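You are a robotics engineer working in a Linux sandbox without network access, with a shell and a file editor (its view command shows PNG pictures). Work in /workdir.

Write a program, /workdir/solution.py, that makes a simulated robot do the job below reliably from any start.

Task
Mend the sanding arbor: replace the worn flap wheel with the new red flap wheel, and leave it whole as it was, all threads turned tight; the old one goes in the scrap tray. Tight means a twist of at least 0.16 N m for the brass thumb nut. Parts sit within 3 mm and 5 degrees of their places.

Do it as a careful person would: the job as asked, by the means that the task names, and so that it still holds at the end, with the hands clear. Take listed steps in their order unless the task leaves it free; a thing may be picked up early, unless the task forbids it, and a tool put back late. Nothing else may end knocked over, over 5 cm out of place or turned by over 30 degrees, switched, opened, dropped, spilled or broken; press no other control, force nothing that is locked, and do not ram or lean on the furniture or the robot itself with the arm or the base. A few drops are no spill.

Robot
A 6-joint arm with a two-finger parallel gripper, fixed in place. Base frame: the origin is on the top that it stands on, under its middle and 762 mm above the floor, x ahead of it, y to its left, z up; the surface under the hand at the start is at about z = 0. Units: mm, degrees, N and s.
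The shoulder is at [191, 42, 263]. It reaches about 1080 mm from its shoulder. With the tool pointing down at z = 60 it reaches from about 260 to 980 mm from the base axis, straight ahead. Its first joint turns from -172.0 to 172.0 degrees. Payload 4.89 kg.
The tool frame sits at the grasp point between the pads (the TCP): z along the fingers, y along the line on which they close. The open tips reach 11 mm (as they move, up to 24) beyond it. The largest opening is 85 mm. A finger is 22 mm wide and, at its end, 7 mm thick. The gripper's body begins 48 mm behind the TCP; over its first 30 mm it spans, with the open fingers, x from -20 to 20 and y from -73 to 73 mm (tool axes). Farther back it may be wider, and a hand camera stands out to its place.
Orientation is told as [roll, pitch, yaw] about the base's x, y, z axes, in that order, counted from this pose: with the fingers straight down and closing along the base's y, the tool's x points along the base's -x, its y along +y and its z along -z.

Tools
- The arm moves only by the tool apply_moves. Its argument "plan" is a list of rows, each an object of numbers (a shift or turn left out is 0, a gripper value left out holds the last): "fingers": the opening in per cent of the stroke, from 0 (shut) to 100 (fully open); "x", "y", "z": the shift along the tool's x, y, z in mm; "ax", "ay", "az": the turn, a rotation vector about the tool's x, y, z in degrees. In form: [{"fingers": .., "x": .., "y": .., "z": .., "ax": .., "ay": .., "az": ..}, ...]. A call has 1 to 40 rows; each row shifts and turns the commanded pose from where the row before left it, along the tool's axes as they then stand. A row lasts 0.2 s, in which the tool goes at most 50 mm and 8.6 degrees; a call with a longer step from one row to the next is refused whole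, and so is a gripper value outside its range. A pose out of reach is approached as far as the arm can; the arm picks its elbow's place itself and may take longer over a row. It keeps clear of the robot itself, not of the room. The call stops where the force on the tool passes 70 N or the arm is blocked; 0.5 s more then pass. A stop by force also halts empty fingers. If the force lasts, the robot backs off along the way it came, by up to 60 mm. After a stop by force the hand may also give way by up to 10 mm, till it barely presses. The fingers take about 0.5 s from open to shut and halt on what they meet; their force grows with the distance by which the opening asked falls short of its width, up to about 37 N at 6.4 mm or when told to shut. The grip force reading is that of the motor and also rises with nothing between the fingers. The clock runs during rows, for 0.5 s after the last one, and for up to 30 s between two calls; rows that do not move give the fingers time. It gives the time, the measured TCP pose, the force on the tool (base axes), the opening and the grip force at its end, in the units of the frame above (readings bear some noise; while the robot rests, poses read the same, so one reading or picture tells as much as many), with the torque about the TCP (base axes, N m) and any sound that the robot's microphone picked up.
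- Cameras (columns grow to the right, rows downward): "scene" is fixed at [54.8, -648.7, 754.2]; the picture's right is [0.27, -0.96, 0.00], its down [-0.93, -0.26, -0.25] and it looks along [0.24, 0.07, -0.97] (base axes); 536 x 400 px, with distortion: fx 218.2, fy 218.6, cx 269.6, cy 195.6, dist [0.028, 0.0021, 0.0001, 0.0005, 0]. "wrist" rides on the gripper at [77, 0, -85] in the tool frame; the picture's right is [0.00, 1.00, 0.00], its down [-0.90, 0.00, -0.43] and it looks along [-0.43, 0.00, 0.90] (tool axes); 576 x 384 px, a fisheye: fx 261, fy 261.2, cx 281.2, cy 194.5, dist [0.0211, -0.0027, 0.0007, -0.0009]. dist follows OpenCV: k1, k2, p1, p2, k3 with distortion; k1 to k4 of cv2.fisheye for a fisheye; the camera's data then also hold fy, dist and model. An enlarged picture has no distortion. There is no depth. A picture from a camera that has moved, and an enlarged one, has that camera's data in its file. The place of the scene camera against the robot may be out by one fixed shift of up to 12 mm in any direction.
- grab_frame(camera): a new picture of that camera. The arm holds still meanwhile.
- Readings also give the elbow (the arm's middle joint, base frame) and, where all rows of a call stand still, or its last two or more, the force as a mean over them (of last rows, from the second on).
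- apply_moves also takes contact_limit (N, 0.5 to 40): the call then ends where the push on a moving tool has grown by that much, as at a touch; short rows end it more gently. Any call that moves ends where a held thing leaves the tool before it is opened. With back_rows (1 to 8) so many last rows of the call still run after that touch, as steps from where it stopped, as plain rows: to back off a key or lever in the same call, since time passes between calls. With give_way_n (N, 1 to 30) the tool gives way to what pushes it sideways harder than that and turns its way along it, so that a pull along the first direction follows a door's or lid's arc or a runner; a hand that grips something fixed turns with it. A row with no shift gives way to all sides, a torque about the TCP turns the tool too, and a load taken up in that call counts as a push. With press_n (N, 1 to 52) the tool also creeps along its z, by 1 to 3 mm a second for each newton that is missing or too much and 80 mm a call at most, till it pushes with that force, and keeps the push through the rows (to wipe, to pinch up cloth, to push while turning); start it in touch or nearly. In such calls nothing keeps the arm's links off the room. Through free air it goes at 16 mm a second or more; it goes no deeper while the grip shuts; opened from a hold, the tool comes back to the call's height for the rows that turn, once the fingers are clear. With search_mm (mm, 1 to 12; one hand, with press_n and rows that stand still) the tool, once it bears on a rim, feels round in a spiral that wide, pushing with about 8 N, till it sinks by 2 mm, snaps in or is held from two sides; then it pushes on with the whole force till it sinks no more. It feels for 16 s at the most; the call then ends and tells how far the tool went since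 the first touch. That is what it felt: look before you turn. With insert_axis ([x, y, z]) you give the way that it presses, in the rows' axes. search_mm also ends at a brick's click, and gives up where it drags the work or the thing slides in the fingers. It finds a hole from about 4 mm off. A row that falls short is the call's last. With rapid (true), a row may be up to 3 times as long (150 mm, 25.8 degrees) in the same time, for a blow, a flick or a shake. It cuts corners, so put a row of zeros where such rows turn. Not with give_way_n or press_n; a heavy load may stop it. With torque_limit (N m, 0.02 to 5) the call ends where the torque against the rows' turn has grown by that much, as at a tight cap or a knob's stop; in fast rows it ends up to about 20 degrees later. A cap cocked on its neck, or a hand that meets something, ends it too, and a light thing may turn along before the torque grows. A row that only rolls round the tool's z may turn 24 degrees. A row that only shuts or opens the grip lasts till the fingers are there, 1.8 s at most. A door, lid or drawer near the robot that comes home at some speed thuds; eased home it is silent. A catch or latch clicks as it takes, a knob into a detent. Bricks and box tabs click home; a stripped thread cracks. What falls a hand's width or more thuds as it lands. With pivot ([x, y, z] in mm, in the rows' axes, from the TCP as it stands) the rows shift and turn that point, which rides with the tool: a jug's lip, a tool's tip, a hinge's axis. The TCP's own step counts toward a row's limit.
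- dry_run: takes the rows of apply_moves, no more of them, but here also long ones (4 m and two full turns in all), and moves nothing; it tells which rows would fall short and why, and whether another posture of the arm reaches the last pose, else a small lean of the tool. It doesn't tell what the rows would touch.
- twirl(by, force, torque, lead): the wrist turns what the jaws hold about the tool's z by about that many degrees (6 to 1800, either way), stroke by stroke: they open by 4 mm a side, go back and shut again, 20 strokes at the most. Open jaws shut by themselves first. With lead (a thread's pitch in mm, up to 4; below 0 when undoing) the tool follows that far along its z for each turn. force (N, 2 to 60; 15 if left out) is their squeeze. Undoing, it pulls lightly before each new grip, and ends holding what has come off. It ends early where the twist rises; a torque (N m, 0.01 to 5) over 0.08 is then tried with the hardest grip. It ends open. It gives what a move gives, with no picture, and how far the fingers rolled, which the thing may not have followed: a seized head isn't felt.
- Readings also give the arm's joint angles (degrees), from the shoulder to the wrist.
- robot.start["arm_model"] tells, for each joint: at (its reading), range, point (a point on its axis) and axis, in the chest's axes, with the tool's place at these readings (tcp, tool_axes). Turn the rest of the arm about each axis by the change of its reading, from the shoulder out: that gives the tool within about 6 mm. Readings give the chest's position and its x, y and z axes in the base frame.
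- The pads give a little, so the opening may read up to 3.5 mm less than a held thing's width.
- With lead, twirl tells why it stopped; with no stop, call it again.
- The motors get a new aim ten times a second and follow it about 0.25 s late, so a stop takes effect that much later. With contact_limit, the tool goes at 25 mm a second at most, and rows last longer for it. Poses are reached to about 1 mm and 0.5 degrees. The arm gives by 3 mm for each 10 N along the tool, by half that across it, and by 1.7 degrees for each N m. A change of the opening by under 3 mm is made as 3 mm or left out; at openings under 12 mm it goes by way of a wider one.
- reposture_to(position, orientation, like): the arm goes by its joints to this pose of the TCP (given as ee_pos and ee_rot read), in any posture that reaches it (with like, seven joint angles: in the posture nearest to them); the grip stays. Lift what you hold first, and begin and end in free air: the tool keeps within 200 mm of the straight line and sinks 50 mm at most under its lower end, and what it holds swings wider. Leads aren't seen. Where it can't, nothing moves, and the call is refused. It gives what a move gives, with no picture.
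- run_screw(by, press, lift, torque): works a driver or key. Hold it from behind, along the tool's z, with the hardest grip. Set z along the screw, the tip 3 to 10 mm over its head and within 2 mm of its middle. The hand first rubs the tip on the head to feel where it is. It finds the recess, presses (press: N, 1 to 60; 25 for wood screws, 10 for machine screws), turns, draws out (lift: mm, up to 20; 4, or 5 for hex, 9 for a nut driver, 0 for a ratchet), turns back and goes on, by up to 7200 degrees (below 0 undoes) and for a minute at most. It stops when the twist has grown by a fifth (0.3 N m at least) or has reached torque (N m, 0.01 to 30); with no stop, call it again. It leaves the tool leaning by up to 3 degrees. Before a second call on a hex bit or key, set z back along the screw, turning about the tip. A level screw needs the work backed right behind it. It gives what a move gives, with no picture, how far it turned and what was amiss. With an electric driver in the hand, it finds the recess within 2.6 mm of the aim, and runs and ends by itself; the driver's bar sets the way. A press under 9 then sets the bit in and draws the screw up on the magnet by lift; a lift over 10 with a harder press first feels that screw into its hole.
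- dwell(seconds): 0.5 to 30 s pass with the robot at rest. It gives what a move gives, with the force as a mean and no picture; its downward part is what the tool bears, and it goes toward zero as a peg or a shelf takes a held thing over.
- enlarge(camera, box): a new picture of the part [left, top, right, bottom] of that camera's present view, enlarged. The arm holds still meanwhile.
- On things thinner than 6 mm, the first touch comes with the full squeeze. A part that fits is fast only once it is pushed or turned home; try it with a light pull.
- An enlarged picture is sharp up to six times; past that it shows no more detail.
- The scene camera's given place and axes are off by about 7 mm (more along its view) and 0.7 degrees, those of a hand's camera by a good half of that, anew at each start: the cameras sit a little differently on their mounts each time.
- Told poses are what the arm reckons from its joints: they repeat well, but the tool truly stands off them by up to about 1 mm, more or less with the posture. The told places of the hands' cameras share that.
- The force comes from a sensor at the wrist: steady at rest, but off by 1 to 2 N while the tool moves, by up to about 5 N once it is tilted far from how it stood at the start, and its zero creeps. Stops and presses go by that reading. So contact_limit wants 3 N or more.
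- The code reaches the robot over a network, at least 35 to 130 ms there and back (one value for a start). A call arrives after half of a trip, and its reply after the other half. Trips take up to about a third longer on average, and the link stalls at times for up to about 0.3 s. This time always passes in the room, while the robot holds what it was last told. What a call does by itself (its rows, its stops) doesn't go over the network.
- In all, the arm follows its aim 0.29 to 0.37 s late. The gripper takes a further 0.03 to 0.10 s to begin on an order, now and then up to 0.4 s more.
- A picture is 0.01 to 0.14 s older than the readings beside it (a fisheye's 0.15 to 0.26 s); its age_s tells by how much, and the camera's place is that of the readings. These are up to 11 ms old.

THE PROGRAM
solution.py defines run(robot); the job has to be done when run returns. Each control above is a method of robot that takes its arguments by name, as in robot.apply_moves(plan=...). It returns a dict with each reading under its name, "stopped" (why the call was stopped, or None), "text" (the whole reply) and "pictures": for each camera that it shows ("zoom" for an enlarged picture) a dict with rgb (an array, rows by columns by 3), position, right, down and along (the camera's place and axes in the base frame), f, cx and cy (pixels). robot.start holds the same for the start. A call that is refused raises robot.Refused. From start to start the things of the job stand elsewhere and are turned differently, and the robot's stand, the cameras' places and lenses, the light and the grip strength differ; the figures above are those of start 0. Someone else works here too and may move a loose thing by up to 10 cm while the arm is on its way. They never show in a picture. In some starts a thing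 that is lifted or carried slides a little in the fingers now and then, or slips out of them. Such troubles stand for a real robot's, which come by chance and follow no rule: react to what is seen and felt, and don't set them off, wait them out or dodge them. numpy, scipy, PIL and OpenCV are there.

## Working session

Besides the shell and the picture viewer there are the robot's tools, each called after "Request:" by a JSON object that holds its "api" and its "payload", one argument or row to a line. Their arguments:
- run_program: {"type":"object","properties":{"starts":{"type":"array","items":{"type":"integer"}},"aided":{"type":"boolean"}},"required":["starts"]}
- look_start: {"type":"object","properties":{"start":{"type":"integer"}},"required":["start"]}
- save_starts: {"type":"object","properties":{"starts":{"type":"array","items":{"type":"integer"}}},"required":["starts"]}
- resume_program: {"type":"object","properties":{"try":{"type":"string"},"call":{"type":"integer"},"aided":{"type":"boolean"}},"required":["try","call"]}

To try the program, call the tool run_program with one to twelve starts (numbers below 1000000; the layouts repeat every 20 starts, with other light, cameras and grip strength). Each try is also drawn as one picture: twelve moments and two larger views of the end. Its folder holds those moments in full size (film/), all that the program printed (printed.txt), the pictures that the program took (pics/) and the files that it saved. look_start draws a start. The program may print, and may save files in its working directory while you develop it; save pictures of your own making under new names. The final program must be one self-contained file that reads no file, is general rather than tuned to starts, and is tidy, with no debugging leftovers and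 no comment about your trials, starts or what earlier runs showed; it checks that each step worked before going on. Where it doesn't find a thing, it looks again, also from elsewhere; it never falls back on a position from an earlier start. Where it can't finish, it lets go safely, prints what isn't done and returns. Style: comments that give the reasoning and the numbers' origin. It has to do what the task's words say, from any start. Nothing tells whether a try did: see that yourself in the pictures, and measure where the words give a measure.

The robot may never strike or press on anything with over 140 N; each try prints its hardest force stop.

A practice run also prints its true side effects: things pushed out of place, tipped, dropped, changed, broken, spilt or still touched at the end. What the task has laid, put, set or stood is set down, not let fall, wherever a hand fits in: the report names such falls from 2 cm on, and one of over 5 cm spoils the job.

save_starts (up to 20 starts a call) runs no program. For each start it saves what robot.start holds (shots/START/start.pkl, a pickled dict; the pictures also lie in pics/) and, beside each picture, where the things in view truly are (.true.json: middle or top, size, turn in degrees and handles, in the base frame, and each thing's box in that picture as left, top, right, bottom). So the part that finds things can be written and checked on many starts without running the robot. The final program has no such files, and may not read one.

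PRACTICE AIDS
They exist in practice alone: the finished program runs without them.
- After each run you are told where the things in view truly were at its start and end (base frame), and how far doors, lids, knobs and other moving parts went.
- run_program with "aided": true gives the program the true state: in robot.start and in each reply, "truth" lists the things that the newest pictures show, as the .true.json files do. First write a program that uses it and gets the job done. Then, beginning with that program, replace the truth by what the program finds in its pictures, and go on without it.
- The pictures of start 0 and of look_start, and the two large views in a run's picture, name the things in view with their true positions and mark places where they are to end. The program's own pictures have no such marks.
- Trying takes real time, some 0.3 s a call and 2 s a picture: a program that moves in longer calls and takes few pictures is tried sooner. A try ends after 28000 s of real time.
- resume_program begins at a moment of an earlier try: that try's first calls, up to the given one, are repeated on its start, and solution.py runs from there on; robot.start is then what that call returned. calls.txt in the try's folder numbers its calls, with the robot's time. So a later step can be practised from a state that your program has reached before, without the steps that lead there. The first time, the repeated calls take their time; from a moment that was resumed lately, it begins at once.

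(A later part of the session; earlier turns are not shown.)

Request:
{"api": "run_program", "payload": {
  "starts": [410,413,414,415,416,417,418,419,421,427,429,432]
}}

```text
start 410: the program ran to its end; ended at 697 s after 280 calls; force stops 0; side effects: none; picture: runs/051_start410/film.png
truly, at the start (base frame, mm): red flap wheel middle [225.0, -391.0, 27.0], turned -141.0 degrees; clamping flange middle [145.0, -670.0, 111.0], turned -90.0 degrees; brass thumb nut middle [145.0, -670.0, 125.0], turned -90.0 degrees; worn flap wheel middle [145.0, -670.0, 89.0], turned -90.0 degrees; scrap tray top [145.0, -875.0, 16.0], turned -90.0 degrees; arbor holder middle [145.0, -670.0, 69.0], turned -90.0 degrees
truly, at the end (base frame, mm): red flap wheel middle [144.0, -669.0, 89.0], turned -142.0 degrees; clamping flange middle [145.0, -668.0, 111.0], turned -91.0 degrees; brass thumb nut middle [144.0, -668.0, 125.0], turned -24.0 degrees; worn flap wheel middle [144.0, -871.0, 31.0], turned -90.0 degrees; scrap tray top [145.0, -875.0, 16.0], turned -90.0 degrees; arbor holder middle [144.0, -668.0, 69.0], turned -91.0 degrees; flap wheel board middle [200.0, -670.0, 15.0], turned -90.0 degrees; scrap tray middle [145.0, -875.0, 30.0], turned -90.0 degrees; flap wheel leaflet middle [439.0, -670.0, 143.0], turned -90.0 degrees; blue flap wheel middle [100.0, -480.0, 27.0], turned -90.0 degrees
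truly, parts that move: extraction switch turns from 0 (shut) to 90 (open) degrees: 0 at the start, 0 to 0 on the way, 0 at the end; drill power switch turns from 0 (shut) to 90 (open) degrees: 0 at the start, 0 to 0 on the way, 0 at the end
The arbor has the red wheel, its nut is tight, and the worn wheel lies in the tray.

start 413: the program ran to its end; ended at 728 s after 287 calls; force stops 0; side effects: none; picture: runs/051_start413/film.png
truly, at the start (base frame, mm): red flap wheel middle [315.0, -338.0, 27.0], turned 157.0 degrees; clamping flange middle [245.0, -620.0, 111.0], turned -90.0 degrees; brass thumb nut middle [245.0, -620.0, 125.0], turned -90.0 degrees; worn flap wheel middle [245.0, -620.0, 89.0], turned -90.0 degrees; scrap tray top [245.0, -825.0, 16.0], turned -90.0 degrees; blue flap wheel middle [200.0, -430.0, 27.0], turned -90.0 degrees; drill bit middle [400.0, -169.0, 65.0], turned -90.0 degrees; drill bit middle [400.0, -117.0, 65.0], turned -90.0 degrees; extraction switch middle [525.0, -302.0, 46.0], turned to 0.0 degrees (shut 0.0, open 90.0); drill bit middle [400.0, -91.0, 65.0], turned -90.0 degrees; drill power switch middle [525.0, -218.0, 46.0], turned to 0.0 degrees (shut 0.0, open 90.0); bit stand middle [400.0, -130.0, 20.0], turned -90.0 degrees; arbor holder middle [245.0, -620.0, 69.0], turned -90.0 degrees; flap wheel board middle [300.0, -620.0, 15.0], turned -90.0 degrees; flap wheel leaflet middle [545.0, -627.0, 143.0], turned -89.0 degrees
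truly, at the end (base frame, mm): red flap wheel middle [245.0, -619.0, 89.0], turned 156.0 degrees; clamping flange middle [245.0, -620.0, 111.0], turned -101.0 degrees; brass thumb nut middle [245.0, -619.0, 125.0], turned -80.0 degrees; worn flap wheel middle [245.0, -822.0, 31.0], turned -90.0 degrees; scrap tray top [245.0, -825.0, 16.0], turned -90.0 degrees; arbor holder middle [245.0, -619.0, 69.0], turned -90.0 degrees; flap wheel board middle [300.0, -620.0, 15.0], turned -90.0 degrees; scrap tray middle [245.0, -825.0, 30.0], turned -90.0 degrees; flap wheel leaflet middle [545.0, -627.0, 143.0], turned -89.0 degrees; blue flap wheel middle [200.0, -430.0, 27.0], turned -90.0 degrees
truly, parts that move: extraction switch turns from 0 (shut) to 90 (open) degrees: 0 at the start, 0 to 0 on the way, 0 at the end; drill power switch turns from 0 (shut) to 90 (open) degrees: 0 at the start, 0 to 0 on the way, 0 at the end
The arbor has the red wheel, its nut is tight, and the worn wheel lies in the tray.

start 414: the program ran to its end; ended at 651 s after 278 calls; force stops 0; side effects: none; picture: runs/051_start414/film.png
truly, at the start (base frame, mm): red flap wheel middle [210.0, -504.0, 27.0], turned -29.0 degrees; clamping flange middle [95.0, -670.0, 111.0], turned -90.0 degrees; brass thumb nut middle [95.0, -670.0, 125.0], turned -90.0 degrees; worn flap wheel middle [95.0, -670.0, 89.0], turned -90.0 degrees; scrap tray top [95.0, -875.0, 16.0], turned -90.0 degrees; flap wheel leaflet middle [395.0, -768.0, 143.0], turned -90.0 degrees; arbor holder middle [95.0, -670.0, 69.0], turned -90.0 degrees; flap wheel board middle [150.0, -670.0, 15.0], turned -90.0 degrees; blue flap wheel middle [50.0, -480.0, 27.0], turned -90.0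 degrees; extraction switch middle [375.0, -352.0, 46.0], turned to 0.0 degrees (shut 0.0, open 90.0); scrap tray middle [95.0, -875.0, 30.0], turned -90.0 degrees
truly, at the end (base frame, mm): red flap wheel middle [95.0, -669.0, 89.0], turned -29.0 degrees; clamping flange middle [95.0, -669.0, 111.0], turned -80.0 degrees; brass thumb nut middle [95.0, -669.0, 125.0], turned -51.0 degrees; worn flap wheel middle [95.0, -873.0, 31.0], turned -90.0 degrees; scrap tray top [95.0, -875.0, 16.0], turned -90.0 degrees; arbor holder middle [95.0, -669.0, 69.0], turned -90.0 degrees; flap wheel board middle [150.0, -670.0, 15.0], turned -90.0 degrees; scrap tray middle [95.0, -875.0, 30.0], turned -90.0 degrees; flap wheel leaflet middle [395.0, -768.0, 143.0], turned -90.0 degrees; blue flap wheel middle [50.0, -480.0, 27.0], turned -90.0 degrees
truly, parts that move: extraction switch turns from 0 (shut) to 90 (open) degrees: 0 at the start, 0 to 0 on the way, 0 at the end; drill power switch turns from 0 (shut) to 90 (open) degrees: 0 at the start, 0 to 0 on the way, 0 at the end
The arbor has the red wheel, its nut is tight, and the worn wheel lies in the tray.

start 415: the program ran to its end; ended at 677 s after 301 calls; force stops 0; side effects: none; picture: runs/051_start415/film.png
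truly, at the start (base frame, mm): red flap wheel middle [293.0, -515.0, 27.0], turned -116.0 degrees; clamping flange middle [145.0, -720.0, 111.0], turned -90.0 degrees; brass thumb nut middle [145.0, -720.0, 125.0], turned -90.0 degrees; worn flap wheel middle [145.0, -720.0, 89.0], turned -90.0 degrees; scrap tray top [145.0, -925.0, 16.0], turned -90.0 degrees; blue flap wheel middle [100.0, -530.0, 27.0], turned -90.0 degrees; arbor holder middle [145.0, -720.0, 69.0], turned -90.0 degrees; flap wheel board middle [200.0, -720.0, 15.0], turned -90.0 degrees
truly, at the end (base frame, mm): red flap wheel middle [145.0, -719.0, 89.0], turned -116.0 degrees; clamping flange middle [146.0, -719.0, 111.0], turned -101.0 degrees; brass thumb nut middle [145.0, -719.0, 125.0], turned -15.0 degrees; worn flap wheel middle [145.0, -907.0, 31.0], turned -150.0 degrees; scrap tray top [145.0, -925.0, 16.0], turned -90.0 degrees; arbor holder middle [145.0, -719.0, 69.0], turned -90.0 degrees; flap wheel board middle [200.0, -720.0, 15.0], turned -90.0 degrees; scrap tray middle [145.0, -925.0, 30.0], turned -90.0 degrees; flap wheel leaflet middle [440.0, -720.0, 143.0], turned -90.0 degrees; blue flap wheel middle [100.0, -530.0, 27.0], turned -90.0 degrees
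truly, parts that move: extraction switch turns from 0 (shut) to 90 (open) degrees: 0 at the start, 0 to 0 on the way, 0 at the end; drill power switch turns from 0 (shut) to 90 (open) degrees: 0 at the start, 0 to 0 on the way, 0 at the end
the red flap wheel is no longer where it was; looking again
The arbor has the red wheel, its nut is tight, and the worn wheel lies in the tray.

start 416: the program ran to its end; ended at 676 s after 285 calls; force stops 0; side effects: none; picture: runs/051_start416/film.png
truly, at the start (base frame, mm): red flap wheel middle [191.0, -467.0, 27.0], turned -156.0 degrees; clamping flange middle [195.0, -570.0, 111.0], turned -90.0 degrees; brass thumb nut middle [195.0, -570.0, 125.0], turned -90.0 degrees; worn flap wheel middle [195.0, -570.0, 89.0], turned -90.0 degrees; scrap tray top [195.0, -775.0, 16.0], turned -90.0 degrees
truly, at the end (base frame, mm): red flap wheel middle [195.0, -569.0, 89.0], turned -86.0 degrees; clamping flange middle [196.0, -569.0, 111.0], turned -91.0 degrees; brass thumb nut middle [195.0, -569.0, 125.0], turned -90.0 degrees; worn flap wheel middle [193.0, -775.0, 31.0], turned -90.0 degrees; scrap tray top [195.0, -775.0, 16.0], turned -90.0 degrees; arbor holder middle [195.0, -569.0, 69.0], turned -91.0 degrees; flap wheel board middle [250.0, -570.0, 15.0], turned -90.0 degrees; scrap tray middle [195.0, -775.0, 30.0], turned -90.0 degrees; flap wheel leaflet middle [489.0, -570.0, 143.0], turned -90.0 degrees; blue flap wheel middle [150.0, -380.0, 27.0], turned -90.0 degrees; plywood strip middle [552.0, -636.0, 576.0], turned -91.0 degrees
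truly, parts that move: drill power switch turns from 0 (shut) to 90 (open) degrees: 0 at the start, 0 to 0 on the way, 0 at the end; extraction switch turns from 0 (shut) to 90 (open) degrees: 0 at the start, 0 to 0 on the way, 0 at the end
The arbor has the red wheel, its nut is tight, and the worn wheel lies in the tray.

start 417: the program ran to its end; ended at 708 s after 302 calls; force stops 0; side effects: none; picture: runs/051_start417/film.png
truly, at the start (base frame, mm): red flap wheel middle [217.0, -388.0, 27.0], turned -71.0 degrees; clamping flange middle [145.0, -670.0, 111.0], turned -90.0 degrees; brass thumb nut middle [145.0, -670.0, 125.0], turned -90.0 degrees; worn flap wheel middle [145.0, -670.0, 89.0], turned -90.0 degrees; scrap tray top [145.0, -875.0, 16.0], turned -90.0 degrees; blue flap wheel middle [100.0, -480.0, 27.0], turned -90.0 degrees; drill bit middle [300.0, -219.0, 65.0], turned -90.0 degrees; extraction switch middle [425.0, -352.0, 46.0], turned to 0.0 degrees (shut 0.0, open 90.0); drill bit middle [300.0, -167.0, 65.0], turned -90.0 degrees; drill power switch middle [425.0, -268.0, 46.0], turned to 0.0 degrees (shut 0.0, open 90.0); arbor holder middle [145.0, -670.0, 69.0], turned -90.0 degrees; drill bit middle [300.0, -141.0, 65.0], turned -90.0 degrees; flap wheel leaflet middle [440.0, -670.0, 143.0], turned -90.0 degrees; flap wheel board middle [200.0, -670.0, 15.0], turned -90.0 degrees; bit stand middle [300.0, -180.0, 20.0], turned -90.0 degrees
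truly, at the end (base frame, mm): red flap wheel middle [145.0, -669.0, 89.0], turned -71.0 degrees; clamping flange middle [145.0, -669.0, 111.0], turned -95.0 degrees; brass thumb nut middle [145.0, -669.0, 125.0], turned -24.0 degrees; worn flap wheel middle [144.0, -872.0, 31.0], turned -90.0 degrees; scrap tray top [145.0, -875.0, 16.0], turned -90.0 degrees; arbor holder middle [145.0, -669.0, 69.0], turned -90.0 degrees; flap wheel board middle [200.0, -670.0, 15.0], turned -90.0 degrees; scrap tray middle [145.0, -875.0, 30.0], turned -90.0 degrees; flap wheel leaflet middle [440.0, -670.0, 143.0], turned -90.0 degrees; blue flap wheel middle [100.0, -480.0, 27.0], turned -90.0 degrees
truly, parts that move: extraction switch turns from 0 (shut) to 90 (open) degrees: 0 at the start, 0 to 0 on the way, 0 at the end; drill power switch turns from 0 (shut) to 90 (open) degrees: 0 at the start, 0 to 0 on the way, 0 at the end
the clamping flange is no longer where it was; looking again
The arbor has the red wheel, its nut is tight, and the worn wheel lies in the tray.

start 418: the program ran to its end; ended at 645 s after 277 calls; force stops 0; side effects: none; picture: runs/051_start418/film.png
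truly, at the start (base frame, mm): red flap wheel middle [84.0, 552.0, 27.0], turned -122.0 degrees; clamping flange middle [265.0, 612.0, 111.0], turned 45.0 degrees; brass thumb nut middle [265.0, 612.0, 125.0], turned 45.0 degrees; worn flap wheel middle [265.0, 612.0, 89.0], turned 45.0 degrees; scrap tray top [410.0, 757.0, 16.0], turned 45.0 degrees; arbor holder middle [265.0, 612.0, 69.0], turned 45.0 degrees; blue flap wheel middle [163.0, 445.0, 27.0], turned 45.0 degrees; flap wheel board middle [226.0, 650.0, 15.0], turned 45.0 degrees; scrap tray middle [410.0, 757.0, 30.0], turned 45.0 degrees
truly, at the end (base frame, mm): red flap wheel middle [264.0, 611.0, 89.0], turned -124.0 degrees; clamping flange middle [265.0, 610.0, 111.0], turned 44.0 degrees; brass thumb nut middle [265.0, 610.0, 125.0], turned 126.0 degrees; worn flap wheel middle [409.0, 755.0, 31.0], turned 45.0 degrees; scrap tray top [410.0, 757.0, 16.0], turned 45.0 degrees; arbor holder middle [265.0, 610.0, 69.0], turned 43.0 degrees; flap wheel board middle [226.0, 651.0, 15.0], turned 45.0 degrees; scrap tray middle [410.0, 757.0, 30.0], turned 45.0 degrees; flap wheel leaflet middle [57.0, 820.0, 143.0], turned 45.0 degrees; blue flap wheel middle [163.0, 445.0, 27.0], turned 45.0 degrees; plywood strip middle [50.0, 912.0, 576.0], turned 45.0 degrees
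truly, parts that move: extraction switch turns from 0 (shut) to 90 (open) degrees: 0 at the start, 0 to 0 on the way, 0 at the end; drill power switch turns from 0 (shut) to 90 (open) degrees: 0 at the start, 0 to 0 on the way, 0 at the end
The arbor has the red wheel, its nut is tight, and the worn wheel lies in the tray.

start 419: the program ran to its end; ended at 723 s after 300 calls; force stops 0; side effects: none; picture: runs/051_start419/film.png
truly, at the start (base frame, mm): red flap wheel middle [328.0, -578.0, 27.0], turned -3.0 degrees; clamping flange middle [245.0, -620.0, 111.0], turned -90.0 degrees; brass thumb nut middle [245.0, -620.0, 125.0], turned -90.0 degrees; worn flap wheel middle [245.0, -620.0, 89.0], turned -90.0 degrees; scrap tray top [245.0, -825.0, 16.0], turned -90.0 degrees; extraction switch middle [525.0, -302.0, 46.0], turned to 0.0 degrees (shut 0.0, open 90.0); drill power switch middle [525.0, -218.0, 46.0], turned to 0.0 degrees (shut 0.0, open 90.0); drill bit middle [400.0, -169.0, 65.0], turned -90.0 degrees; drill bit middle [400.0, -117.0, 65.0], turned -90.0 degrees; drill bit middle [400.0, -91.0, 65.0], turned -90.0 degrees; bit stand middle [400.0, -130.0, 20.0], turned -90.0 degrees; flap wheel leaflet middle [540.0, -620.0, 143.0], turned -90.0 degrees
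truly, at the end (base frame, mm): red flap wheel middle [245.0, -619.0, 89.0], turned -4.0 degrees; clamping flange middle [245.0, -618.0, 111.0], turned -91.0 degrees; brass thumb nut middle [245.0, -618.0, 125.0], turned -16.0 degrees; worn flap wheel middle [244.0, -824.0, 31.0], turned -90.0 degrees; scrap tray top [245.0, -825.0, 16.0], turned -90.0 degrees; arbor holder middle [245.0, -618.0, 69.0], turned -91.0 degrees; flap wheel board middle [300.0, -620.0, 15.0], turned -90.0 degrees; scrap tray middle [245.0, -825.0, 30.0], turned -90.0 degrees; flap wheel leaflet middle [540.0, -620.0, 143.0], turned -90.0 degrees; blue flap wheel middle [200.0, -430.0, 27.0], turned -90.0 degrees
truly, parts that move: extraction switch turns from 0 (shut) to 90 (open) degrees: 0 at the start, 0 to 0 on the way, 0 at the end; drill power switch turns from 0 (shut) to 90 (open) degrees: 0 at the start, 0 to 0 on the way, 0 at the end
the red flap wheel is no longer where it was; looking again
The arbor has the red wheel, its nut is tight, and the worn wheel lies in the tray.

start 421: the program ran to its end; ended at 655 s after 280 calls; force stops 0; side effects: none; picture: runs/051_start421/film.png
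truly, at the start (base frame, mm): red flap wheel middle [255.0, -381.0, 27.0], turned 31.0 degrees; clamping flange middle [195.0, -620.0, 111.0], turned -90.0 degrees; brass thumb nut middle [195.0, -620.0, 125.0], turned -90.0 degrees; worn flap wheel middle [195.0, -620.0, 89.0], turned -90.0 degrees; scrap tray top [195.0, -825.0, 16.0], turned -90.0 degrees
truly, at the end (base frame, mm): red flap wheel middle [196.0, -619.0, 89.0], turned -11.0 degrees; clamping flange middle [195.0, -619.0, 111.0], turned -113.0 degrees; brass thumb nut middle [195.0, -619.0, 125.0], turned -114.0 degrees; worn flap wheel middle [194.0, -823.0, 31.0], turned -90.0 degrees; scrap tray top [195.0, -825.0, 16.0], turned -90.0 degrees; arbor holder middle [195.0, -619.0, 69.0], turned -92.0 degrees; flap wheel board middle [250.0, -620.0, 15.0], turned -90.0 degrees; scrap tray middle [195.0, -825.0, 30.0], turned -90.0 degrees; flap wheel leaflet middle [497.0, -627.0, 143.0], turned -91.0 degrees; blue flap wheel middle [150.0, -430.0, 27.0], turned -90.0 degrees
truly, parts that move: extraction switch turns from 0 (shut) to 90 (open) degrees: 0 at the start, 0 to 0 on the way, 0 at the end; drill power switch turns from 0 (shut) to 90 (open) degrees: 0 at the start, 0 to 0 on the way, 0 at the end
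The arbor has the red wheel, its nut is tight, and the worn wheel lies in the tray.

start 427: the program ran to its end; ended at 763 s after 309 calls; force stops 0; side effects: none; picture: runs/051_start427/film.png
truly, at the start (base frame, mm): red flap wheel middle [118.0, -619.0, 27.0], turned -179.0 degrees; clamping flange middle [195.0, -720.0, 111.0], turned -90.0 degrees; brass thumb nut middle [195.0, -720.0, 125.0], turned -90.0 degrees; worn flap wheel middle [195.0, -720.0, 89.0], turned -90.0 degrees; scrap tray top [195.0, -925.0, 16.0], turned -90.0 degrees
truly, at the end (base frame, mm): red flap wheel middle [195.0, -719.0, 89.0], turned -119.0 degrees; clamping flange middle [194.0, -720.0, 111.0], turned -124.0 degrees; brass thumb nut middle [195.0, -719.0, 125.0], turned 3.0 degrees; worn flap wheel middle [195.0, -924.0, 31.0], turned -174.0 degrees; scrap tray top [195.0, -925.0, 16.0], turned -90.0 degrees; arbor holder middle [195.0, -719.0, 69.0], turned -90.0 degrees; flap wheel board middle [250.0, -720.0, 15.0], turned -90.0 degrees; scrap tray middle [195.0, -925.0, 30.0], turned -90.0 degrees; flap wheel leaflet middle [489.0, -720.0, 143.0], turned -90.0 degrees; blue flap wheel middle [150.0, -530.0, 27.0], turned -90.0 degrees; plywood strip middle [560.0, -780.0, 576.0], turned -90.0 degrees
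truly, parts that move: drill power switch turns from 0 (shut) to 90 (open) degrees: 0 at the start, 0 to 0 on the way, 0 at the end; extraction switch turns from 0 (shut) to 90 (open) degrees: 0 at the start, 0 to 0 on the way, 0 at the end; top bench drawer slides from 0 (shut) to 400 (open) mm: 0 at the start, 0 to 0 on the way, 0 at the end
the clamping flange is no longer where it was; looking again
The arbor has the red wheel, its nut is tight, and the worn wheel lies in the tray.

start 429: the program ran to its end; ended at 908 s after 436 calls; force stops 0; side effects: none; picture: runs/051_start429/film.png
truly, at the start (base frame, mm): red flap wheel middle [320.0, -504.0, 27.0], turned 106.0 degrees; clamping flange middle [245.0, -620.0, 111.0], turned -90.0 degrees; brass thumb nut middle [245.0, -620.0, 125.0], turned -90.0 degrees; worn flap wheel middle [245.0, -620.0, 89.0], turned -90.0 degrees; scrap tray top [245.0, -825.0, 16.0], turned -90.0 degrees
truly, at the end (base frame, mm): red flap wheel middle [246.0, -620.0, 89.0], turned 101.0 degrees; clamping flange middle [246.0, -619.0, 111.0], turned -116.0 degrees; brass thumb nut middle [245.0, -619.0, 125.0], turned 141.0 degrees; worn flap wheel middle [243.0, -822.0, 31.0], turned -90.0 degrees; scrap tray top [245.0, -825.0, 16.0], turned -90.0 degrees; arbor holder middle [245.0, -619.0, 69.0], turned -95.0 degrees; flap wheel board middle [300.0, -620.0, 15.0], turned -90.0 degrees; scrap tray middle [245.0, -825.0, 30.0], turned -90.0 degrees; flap wheel leaflet middle [544.0, -595.0, 143.0], turned -90.0 degrees; blue flap wheel middle [200.0, -430.0, 27.0], turned -90.0 degrees; plywood strip middle [609.0, -692.0, 576.0], turned -90.0 degrees
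truly, parts that move: drill power switch turns from 0 (shut) to 90 (open) degrees: 0 at the start, 0 to 0 on the way, 0 at the end; extraction switch turns from 0 (shut) to 90 (open) degrees: 0 at the start, 0 to 0 on the way, 0 at the end
the part slipped out of the fingers; looking again
the part slipped out of the fingers; looking again
The arbor has the red wheel, its nut is tight, and the worn wheel lies in the tray.

start 432: the program ran to its end; ended at 696 s after 282 calls; force stops 0; side effects: none; picture: runs/051_start432/film.png
truly, at the start (base frame, mm): red flap wheel middle [3.0, -732.0, 27.0], turned 8.0 degrees; clamping flange middle [95.0, -720.0, 111.0], turned -90.0 degrees; brass thumb nut middle [95.0, -720.0, 125.0], turned -90.0 degrees; worn flap wheel middle [95.0, -720.0, 89.0], turned -90.0 degrees; scrap tray top [95.0, -925.0, 16.0], turned -90.0 degrees; arbor holder middle [95.0, -720.0, 69.0], turned -90.0 degrees; scrap tray middle [95.0, -925.0, 30.0], turned -90.0 degrees; blue flap wheel middle [50.0, -530.0, 27.0], turned -90.0 degrees; flap wheel board middle [150.0, -720.0, 15.0], turned -90.0 degrees
truly, at the end (base frame, mm): red flap wheel middle [95.0, -719.0, 89.0], turned 8.0 degrees; clamping flange middle [95.0, -719.0, 111.0], turned -112.0 degrees; brass thumb nut middle [95.0, -719.0, 125.0], turned -78.0 degrees; worn flap wheel middle [93.0, -907.0, 31.0], turned -150.0 degrees; scrap tray top [95.0, -925.0, 16.0], turned -90.0 degrees; arbor holder middle [95.0, -719.0, 69.0], turned -90.0 degrees; flap wheel board middle [150.0, -720.0, 15.0], turned -90.0 degrees; scrap tray middle [95.0, -925.0, 30.0], turned -90.0 degrees; flap wheel leaflet middle [389.0, -720.0, 143.0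], turned -90.0 degrees; blue flap wheel middle [50.0, -530.0, 27.0], turned -90.0 degrees; plywood strip middle [451.0, -779.0, 576.0], turned -92.0 degrees
truly, parts that move: extraction switch turns from 0 (shut) to 90 (open) degrees: 0 at the start, 0 to 0 on the way, 0 at the end; drill power switch turns from 0 (shut) to 90 (open) degrees: 0 at the start, 0 to 0 on the way, 0 at the end
The arbor has the red wheel, its nut is tight, and the worn wheel lies in the tray.
```

View /workdir/runs/051_start429/film.png

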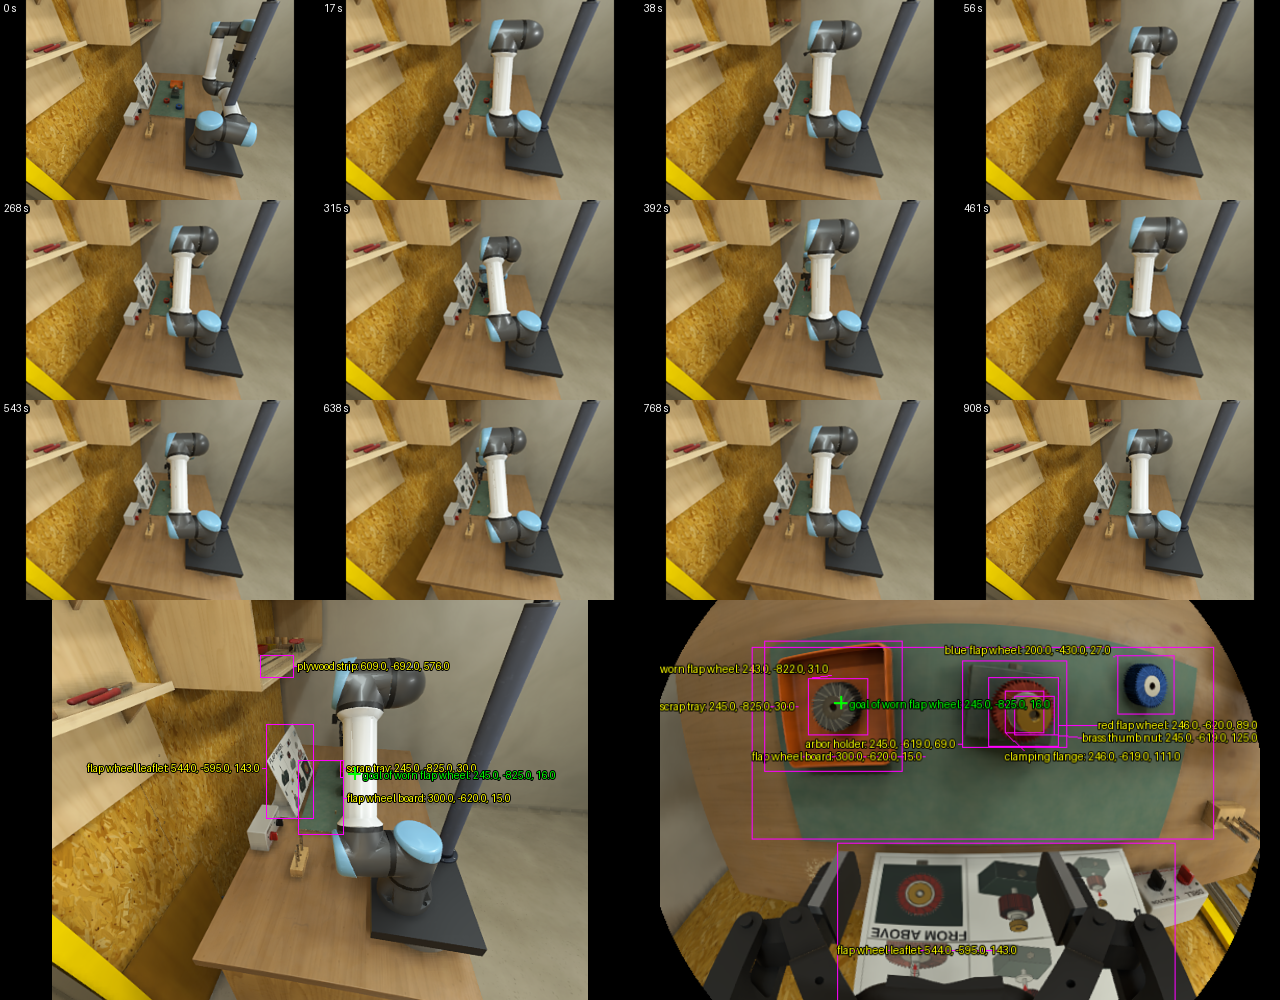

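```bash
cd /workdir && grep -n -E "twirl" runs/051_start429/calls.txt | cut -c1-80; cat runs/051_start429/printed.txt; awk '{printf "%s:%s:%s ", $1,$2,substr($4,1,3)}' runs/051_start429/calls.txt | fold -w 200 | tail -28
```

```text
54:54 131.9 s twirl
55:55 198.0 s twirl
56:56 267.7 s twirl
398:398 767.9 s twirl
399:399 822.0 s twirl
400:400 870.7 s twirl
the part slipped out of the fingers; looking again
the part slipped out of the fingers; looking again
The arbor has the red wheel, its nut is tight, and the worn wheel lies in the tray.
.5:app 36:37.6:gra 37:37.6:dry 38:43.4:app 39:43.4:gra 40:43.5:dry 41:45.4:app 42:45.5:enl 43:45.6:dry 44:47.3:app 45:47.3:enl 46:47.8:dry 47:49.7:app 48:49.8:enl 49:51.2:app 50:52.6:app 51:53.9:app 5
2:56.1:app 53:56.2:enl 54:131.9:twi 55:198.0:twi 56:267.7:twi 57:269.0:app 58:270.6:app 59:272.7:app 60:274.5:app 61:274.6:dry 62:274.6:dry 63:277.1:app 64:279.6:app 65:281.7:app 66:283.2:app 67:285.1
:app 68:285.2:dry 69:287.9:app 70:288.0:enl 71:288.1:dry 72:290.4:app 73:290.4:enl 74:290.8:dry 75:292.3:app 76:292.4:enl 77:292.4:dry 78:294.4:app 79:294.4:enl 80:294.8:dry 81:296.9:app 82:298.4:app 
83:298.5:enl 84:300.0:app 85:302.2:app 86:302.3:enl 87:303.9:app 88:306.3:app 89:308.1:app 90:308.1:dry 91:308.2:dry 92:310.9:app 93:313.5:app 94:315.5:app 95:317.0:app 96:318.7:app 97:318.8:dry 98:32
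0.7:app 99:320.8:enl 100:320.9:dry 101:323.2:app 102:323.2:enl 103:323.6:dry 104:325.8:app 105:325.8:enl 106:325.9:dry 107:327.8:app 108:327.9:enl 109:328.2:dry 110:330.1:app 111:330.2:gra 112:330.3:d
ry 113:332.6:app 114:334.7:app 115:334.7:enl 116:336.2:app 117:339.2:app 118:339.2:enl 119:340.9:app 120:344.4:app 121:346.2:app 122:346.3:dry 123:346.4:dry 124:349.1:app 125:351.6:app 126:353.9:app 1
27:355.4:app 128:357.1:app 129:357.3:dry 130:359.0:app 131:359.1:enl 132:359.2:dry 133:361.4:app 134:361.4:enl 135:361.8:dry 136:364.3:app 137:364.4:gra 138:364.5:dry 139:365.8:app 140:365.9:gra 141:3
66.0:dry 142:368.6:app 143:368.6:enl 144:368.7:dry 145:370.8:app 146:370.9:enl 147:371.3:dry 148:373.0:app 149:373.0:gra 150:373.6:dry 151:373.7:dry 152:375.6:app 153:380.2:app 154:380.3:enl 155:381.8
:app 156:383.1:app 157:386.0:app 158:386.1:enl 159:388.0:app 160:389.3:app 161:389.4:enl 162:391.5:app 163:391.6:dry 164:393.3:app 165:393.4:enl 166:393.9:enl 167:395.5:app 168:396.9:app 169:402.4:app
 170:404.2:app 171:405.7:app 172:405.8:dry 173:407.5:app 174:407.6:enl 175:407.6:dry 176:409.6:app 177:409.6:enl 178:410.1:dry 179:411.9:app 180:411.9:enl 181:412.0:dry 182:414.3:app 183:414.4:enl 184
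:414.7:dry 185:416.5:app 186:416.5:gra 187:416.7:dry 188:416.7:dry 189:418.7:app 190:423.8:app 191:423.8:enl 192:425.3:app 193:427.6:app 194:427.7:enl 195:429.4:app 196:430.7:app 197:430.7:enl 198:433
.1:app 199:433.1:dry 200:434.6:app 201:434.7:enl 202:435.1:enl 203:436.8:app 204:439.6:app 205:443.5:app 206:445.0:app 207:446.3:app 208:446.4:dry 209:448.1:app 210:448.2:enl 211:448.3:dry 212:450.2:a
pp 213:450.2:enl 214:450.7:dry 215:452.2:app 216:452.2:enl 217:452.3:dry 218:454.7:app 219:454.7:enl 220:455.1:dry 221:456.9:app 222:456.9:gra 223:457.6:dry 224:457.6:dry 225:460.8:app 226:465.9:app 2
27:465.9:enl 228:467.4:app 229:468.8:app 230:471.3:app 231:471.3:enl 232:473.0:app 233:474.4:app 234:474.4:enl 235:476.0:app 236:477.5:app 237:477.6:dry 238:480.3:app 239:480.4:enl 240:480.4:dry 241:4
82.8:app 242:482.8:enl 243:483.2:dry 244:485.0:app 245:485.0:gra 246:485.6:dry 247:485.7:dry 248:491.0:app 249:496.0:app 250:496.1:enl 251:497.6:app 252:500.1:app 253:500.1:enl 254:501.8:app 255:503.4
:app 256:503.4:enl 257:505.9:app 258:508.2:app 259:508.3:dry 260:508.3:dry 261:512.7:app 262:515.2:app 263:517.1:app 264:518.7:app 265:520.4:app 266:522.8:app 267:522.8:dry 268:527.2:app 269:527.2:enl
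 270:527.3:dry 271:529.4:app 272:529.5:enl 273:531.6:dry 274:537.3:app 275:537.4:enl 276:537.5:dry 277:543.2:app 278:543.3:enl 279:547.0:dry 280:548.5:app 281:548.6:gra 282:548.8:dry 283:548.8:dry 284
:554.6:app 285:559.1:app 286:559.1:enl 287:560.6:app 288:563.6:app 289:563.7:enl 290:565.4:app 291:566.7:app 292:566.8:enl 293:568.9:app 294:570.4:app 295:572.6:app 296:572.6:dry 297:576.8:app 298:576
.8:enl 299:576.9:dry 300:579.2:app 301:579.3:enl 302:581.5:dry 303:584.0:app 304:584.1:gra 305:584.3:dry 306:586.4:app 307:586.5:enl 308:586.6:dry 309:588.7:app 310:588.7:enl 311:589.1:dry 312:591.7:a
pp 313:591.7:gra 314:591.8:dry 315:594.1:app 316:594.2:gra 317:594.8:dry 318:594.8:dry 319:601.0:app 320:606.1:app 321:606.1:enl 322:607.6:app 323:610.0:app 324:610.1:enl 325:611.8:app 326:613.1:app 3
27:613.2:enl 328:615.6:app 329:617.6:app 330:617.6:dry 331:617.7:dry 332:623.0:app 333:625.2:app 334:625.9:app 335:627.4:app 336:629.2:app 337:632.3:app 338:632.4:dry 339:635.9:app 340:636.0:enl 341:6
36.0:dry 342:638.2:app 343:638.2:enl 344:639.2:dry 345:640.9:app 346:641.0:gra 347:641.2:dry 348:641.2:dry 349:646.0:app 350:650.5:app 351:650.6:enl 352:652.1:app 353:655.0:app 354:655.0:enl 355:656.7
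:app 356:658.1:app 357:658.1:enl 358:660.7:app 359:662.7:app 360:662.8:dry 361:662.8:dry 362:667.1:app 363:669.6:app 364:671.9:app 365:673.5:app 366:675.4:app 367:678.1:app 368:678.2:dry 369:681.8:app
 370:681.8:enl 371:681.9:dry 372:684.0:app 373:684.1:enl 374:684.5:dry 375:686.2:app 376:686.2:gra 377:686.8:dry 378:686.9:dry 379:688.6:app 380:693.8:app 381:693.8:enl 382:695.3:app 383:696.6:app 384
:699.1:app 385:699.2:enl 386:700.9:app 387:702.2:app 388:702.3:enl 389:704.3:app 390:704.4:dry 391:706.1:app 392:706.2:enl 393:706.6:enl 394:708.3:app 395:710.0:app 396:712.7:app 397:714.6:app 398:767
.9:twi 399:822.0:twi 400:870.7:twi 401:872.3:app 402:873.6:app 403:873.6:dry 404:877.0:app 405:877.0:enl 406:877.1:dry 407:878.9:app 408:878.9:enl 409:879.3:dry 410:881.2:app 411:881.3:enl 412:882.9:a
pp 413:884.3:app 414:886.5:app 415:886.6:enl 416:888.2:app 417:890.0:app 418:891.7:app 419:893.2:app 420:894.6:app 421:894.7:dry 422:896.5:app 423:896.5:enl 424:896.6:dry 425:898.8:app 426:898.8:enl 4
27:899.2:dry 428:901.8:app 429:901.8:gra 430:901.9:dry 431:903.8:app 432:903.9:enl 433:904.0:dry 434:905.7:app 435:905.7:enl 436:907.6:app 
```

```bash
cd /workdir && cmp solution.py runs/051_start429/solution.py && echo same; grep -n -E "^import|^from" solution.py; grep -n -i -E "(#|\"\"\").*\b(start [0-9]|starts|tries|trial|earlier run|practice|debug|todo)\b" solution.py; grep -n -E "\bopen\(|imwrite|imread|pickle|truth|sleep" solution.py; sed -n 1,25p solution.py
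```

```text
same
7:import contextlib
8:import functools
9:import itertools
11:import cv2
12:import numpy as np
13:from scipy.ndimage import map_coordinates
14:from scipy.optimize import least_squares
15:from scipy.spatial import ConvexHull, cKDTree
16:from scipy.spatial.transform import Rotation
647:    def open(self, opening):
1334:        arm.open(arm.opening + 12)
"""Mend the sanding arbor: nut, flange and worn wheel come off; red wheel, flange and nut go on.

Every part is moved by the same loop: find it with the hand camera, stop if it already is where it belongs,
else pick it up and deliver it. A part that was moved, slid or dropped is thus simply found and fetched again.
Units are mm, degrees and N; heights count from the bench top.
"""
import contextlib
import functools
import itertools

import cv2
import numpy as np
from scipy.ndimage import map_coordinates
from scipy.optimize import least_squares
from scipy.spatial import ConvexHull, cKDTree
from scipy.spatial.transform import Rotation

UP = np.array([0.0, 0.0, 1.0])
# Shares of a fitted outline that lie on the picture's lines. Chance fits on other things reach a quarter or so.
FAINTLY, SEEN, CLEARLY = 0.1, 0.27, 0.42


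# ---------------------------------------------------------------- geometry

def unit(v):
```

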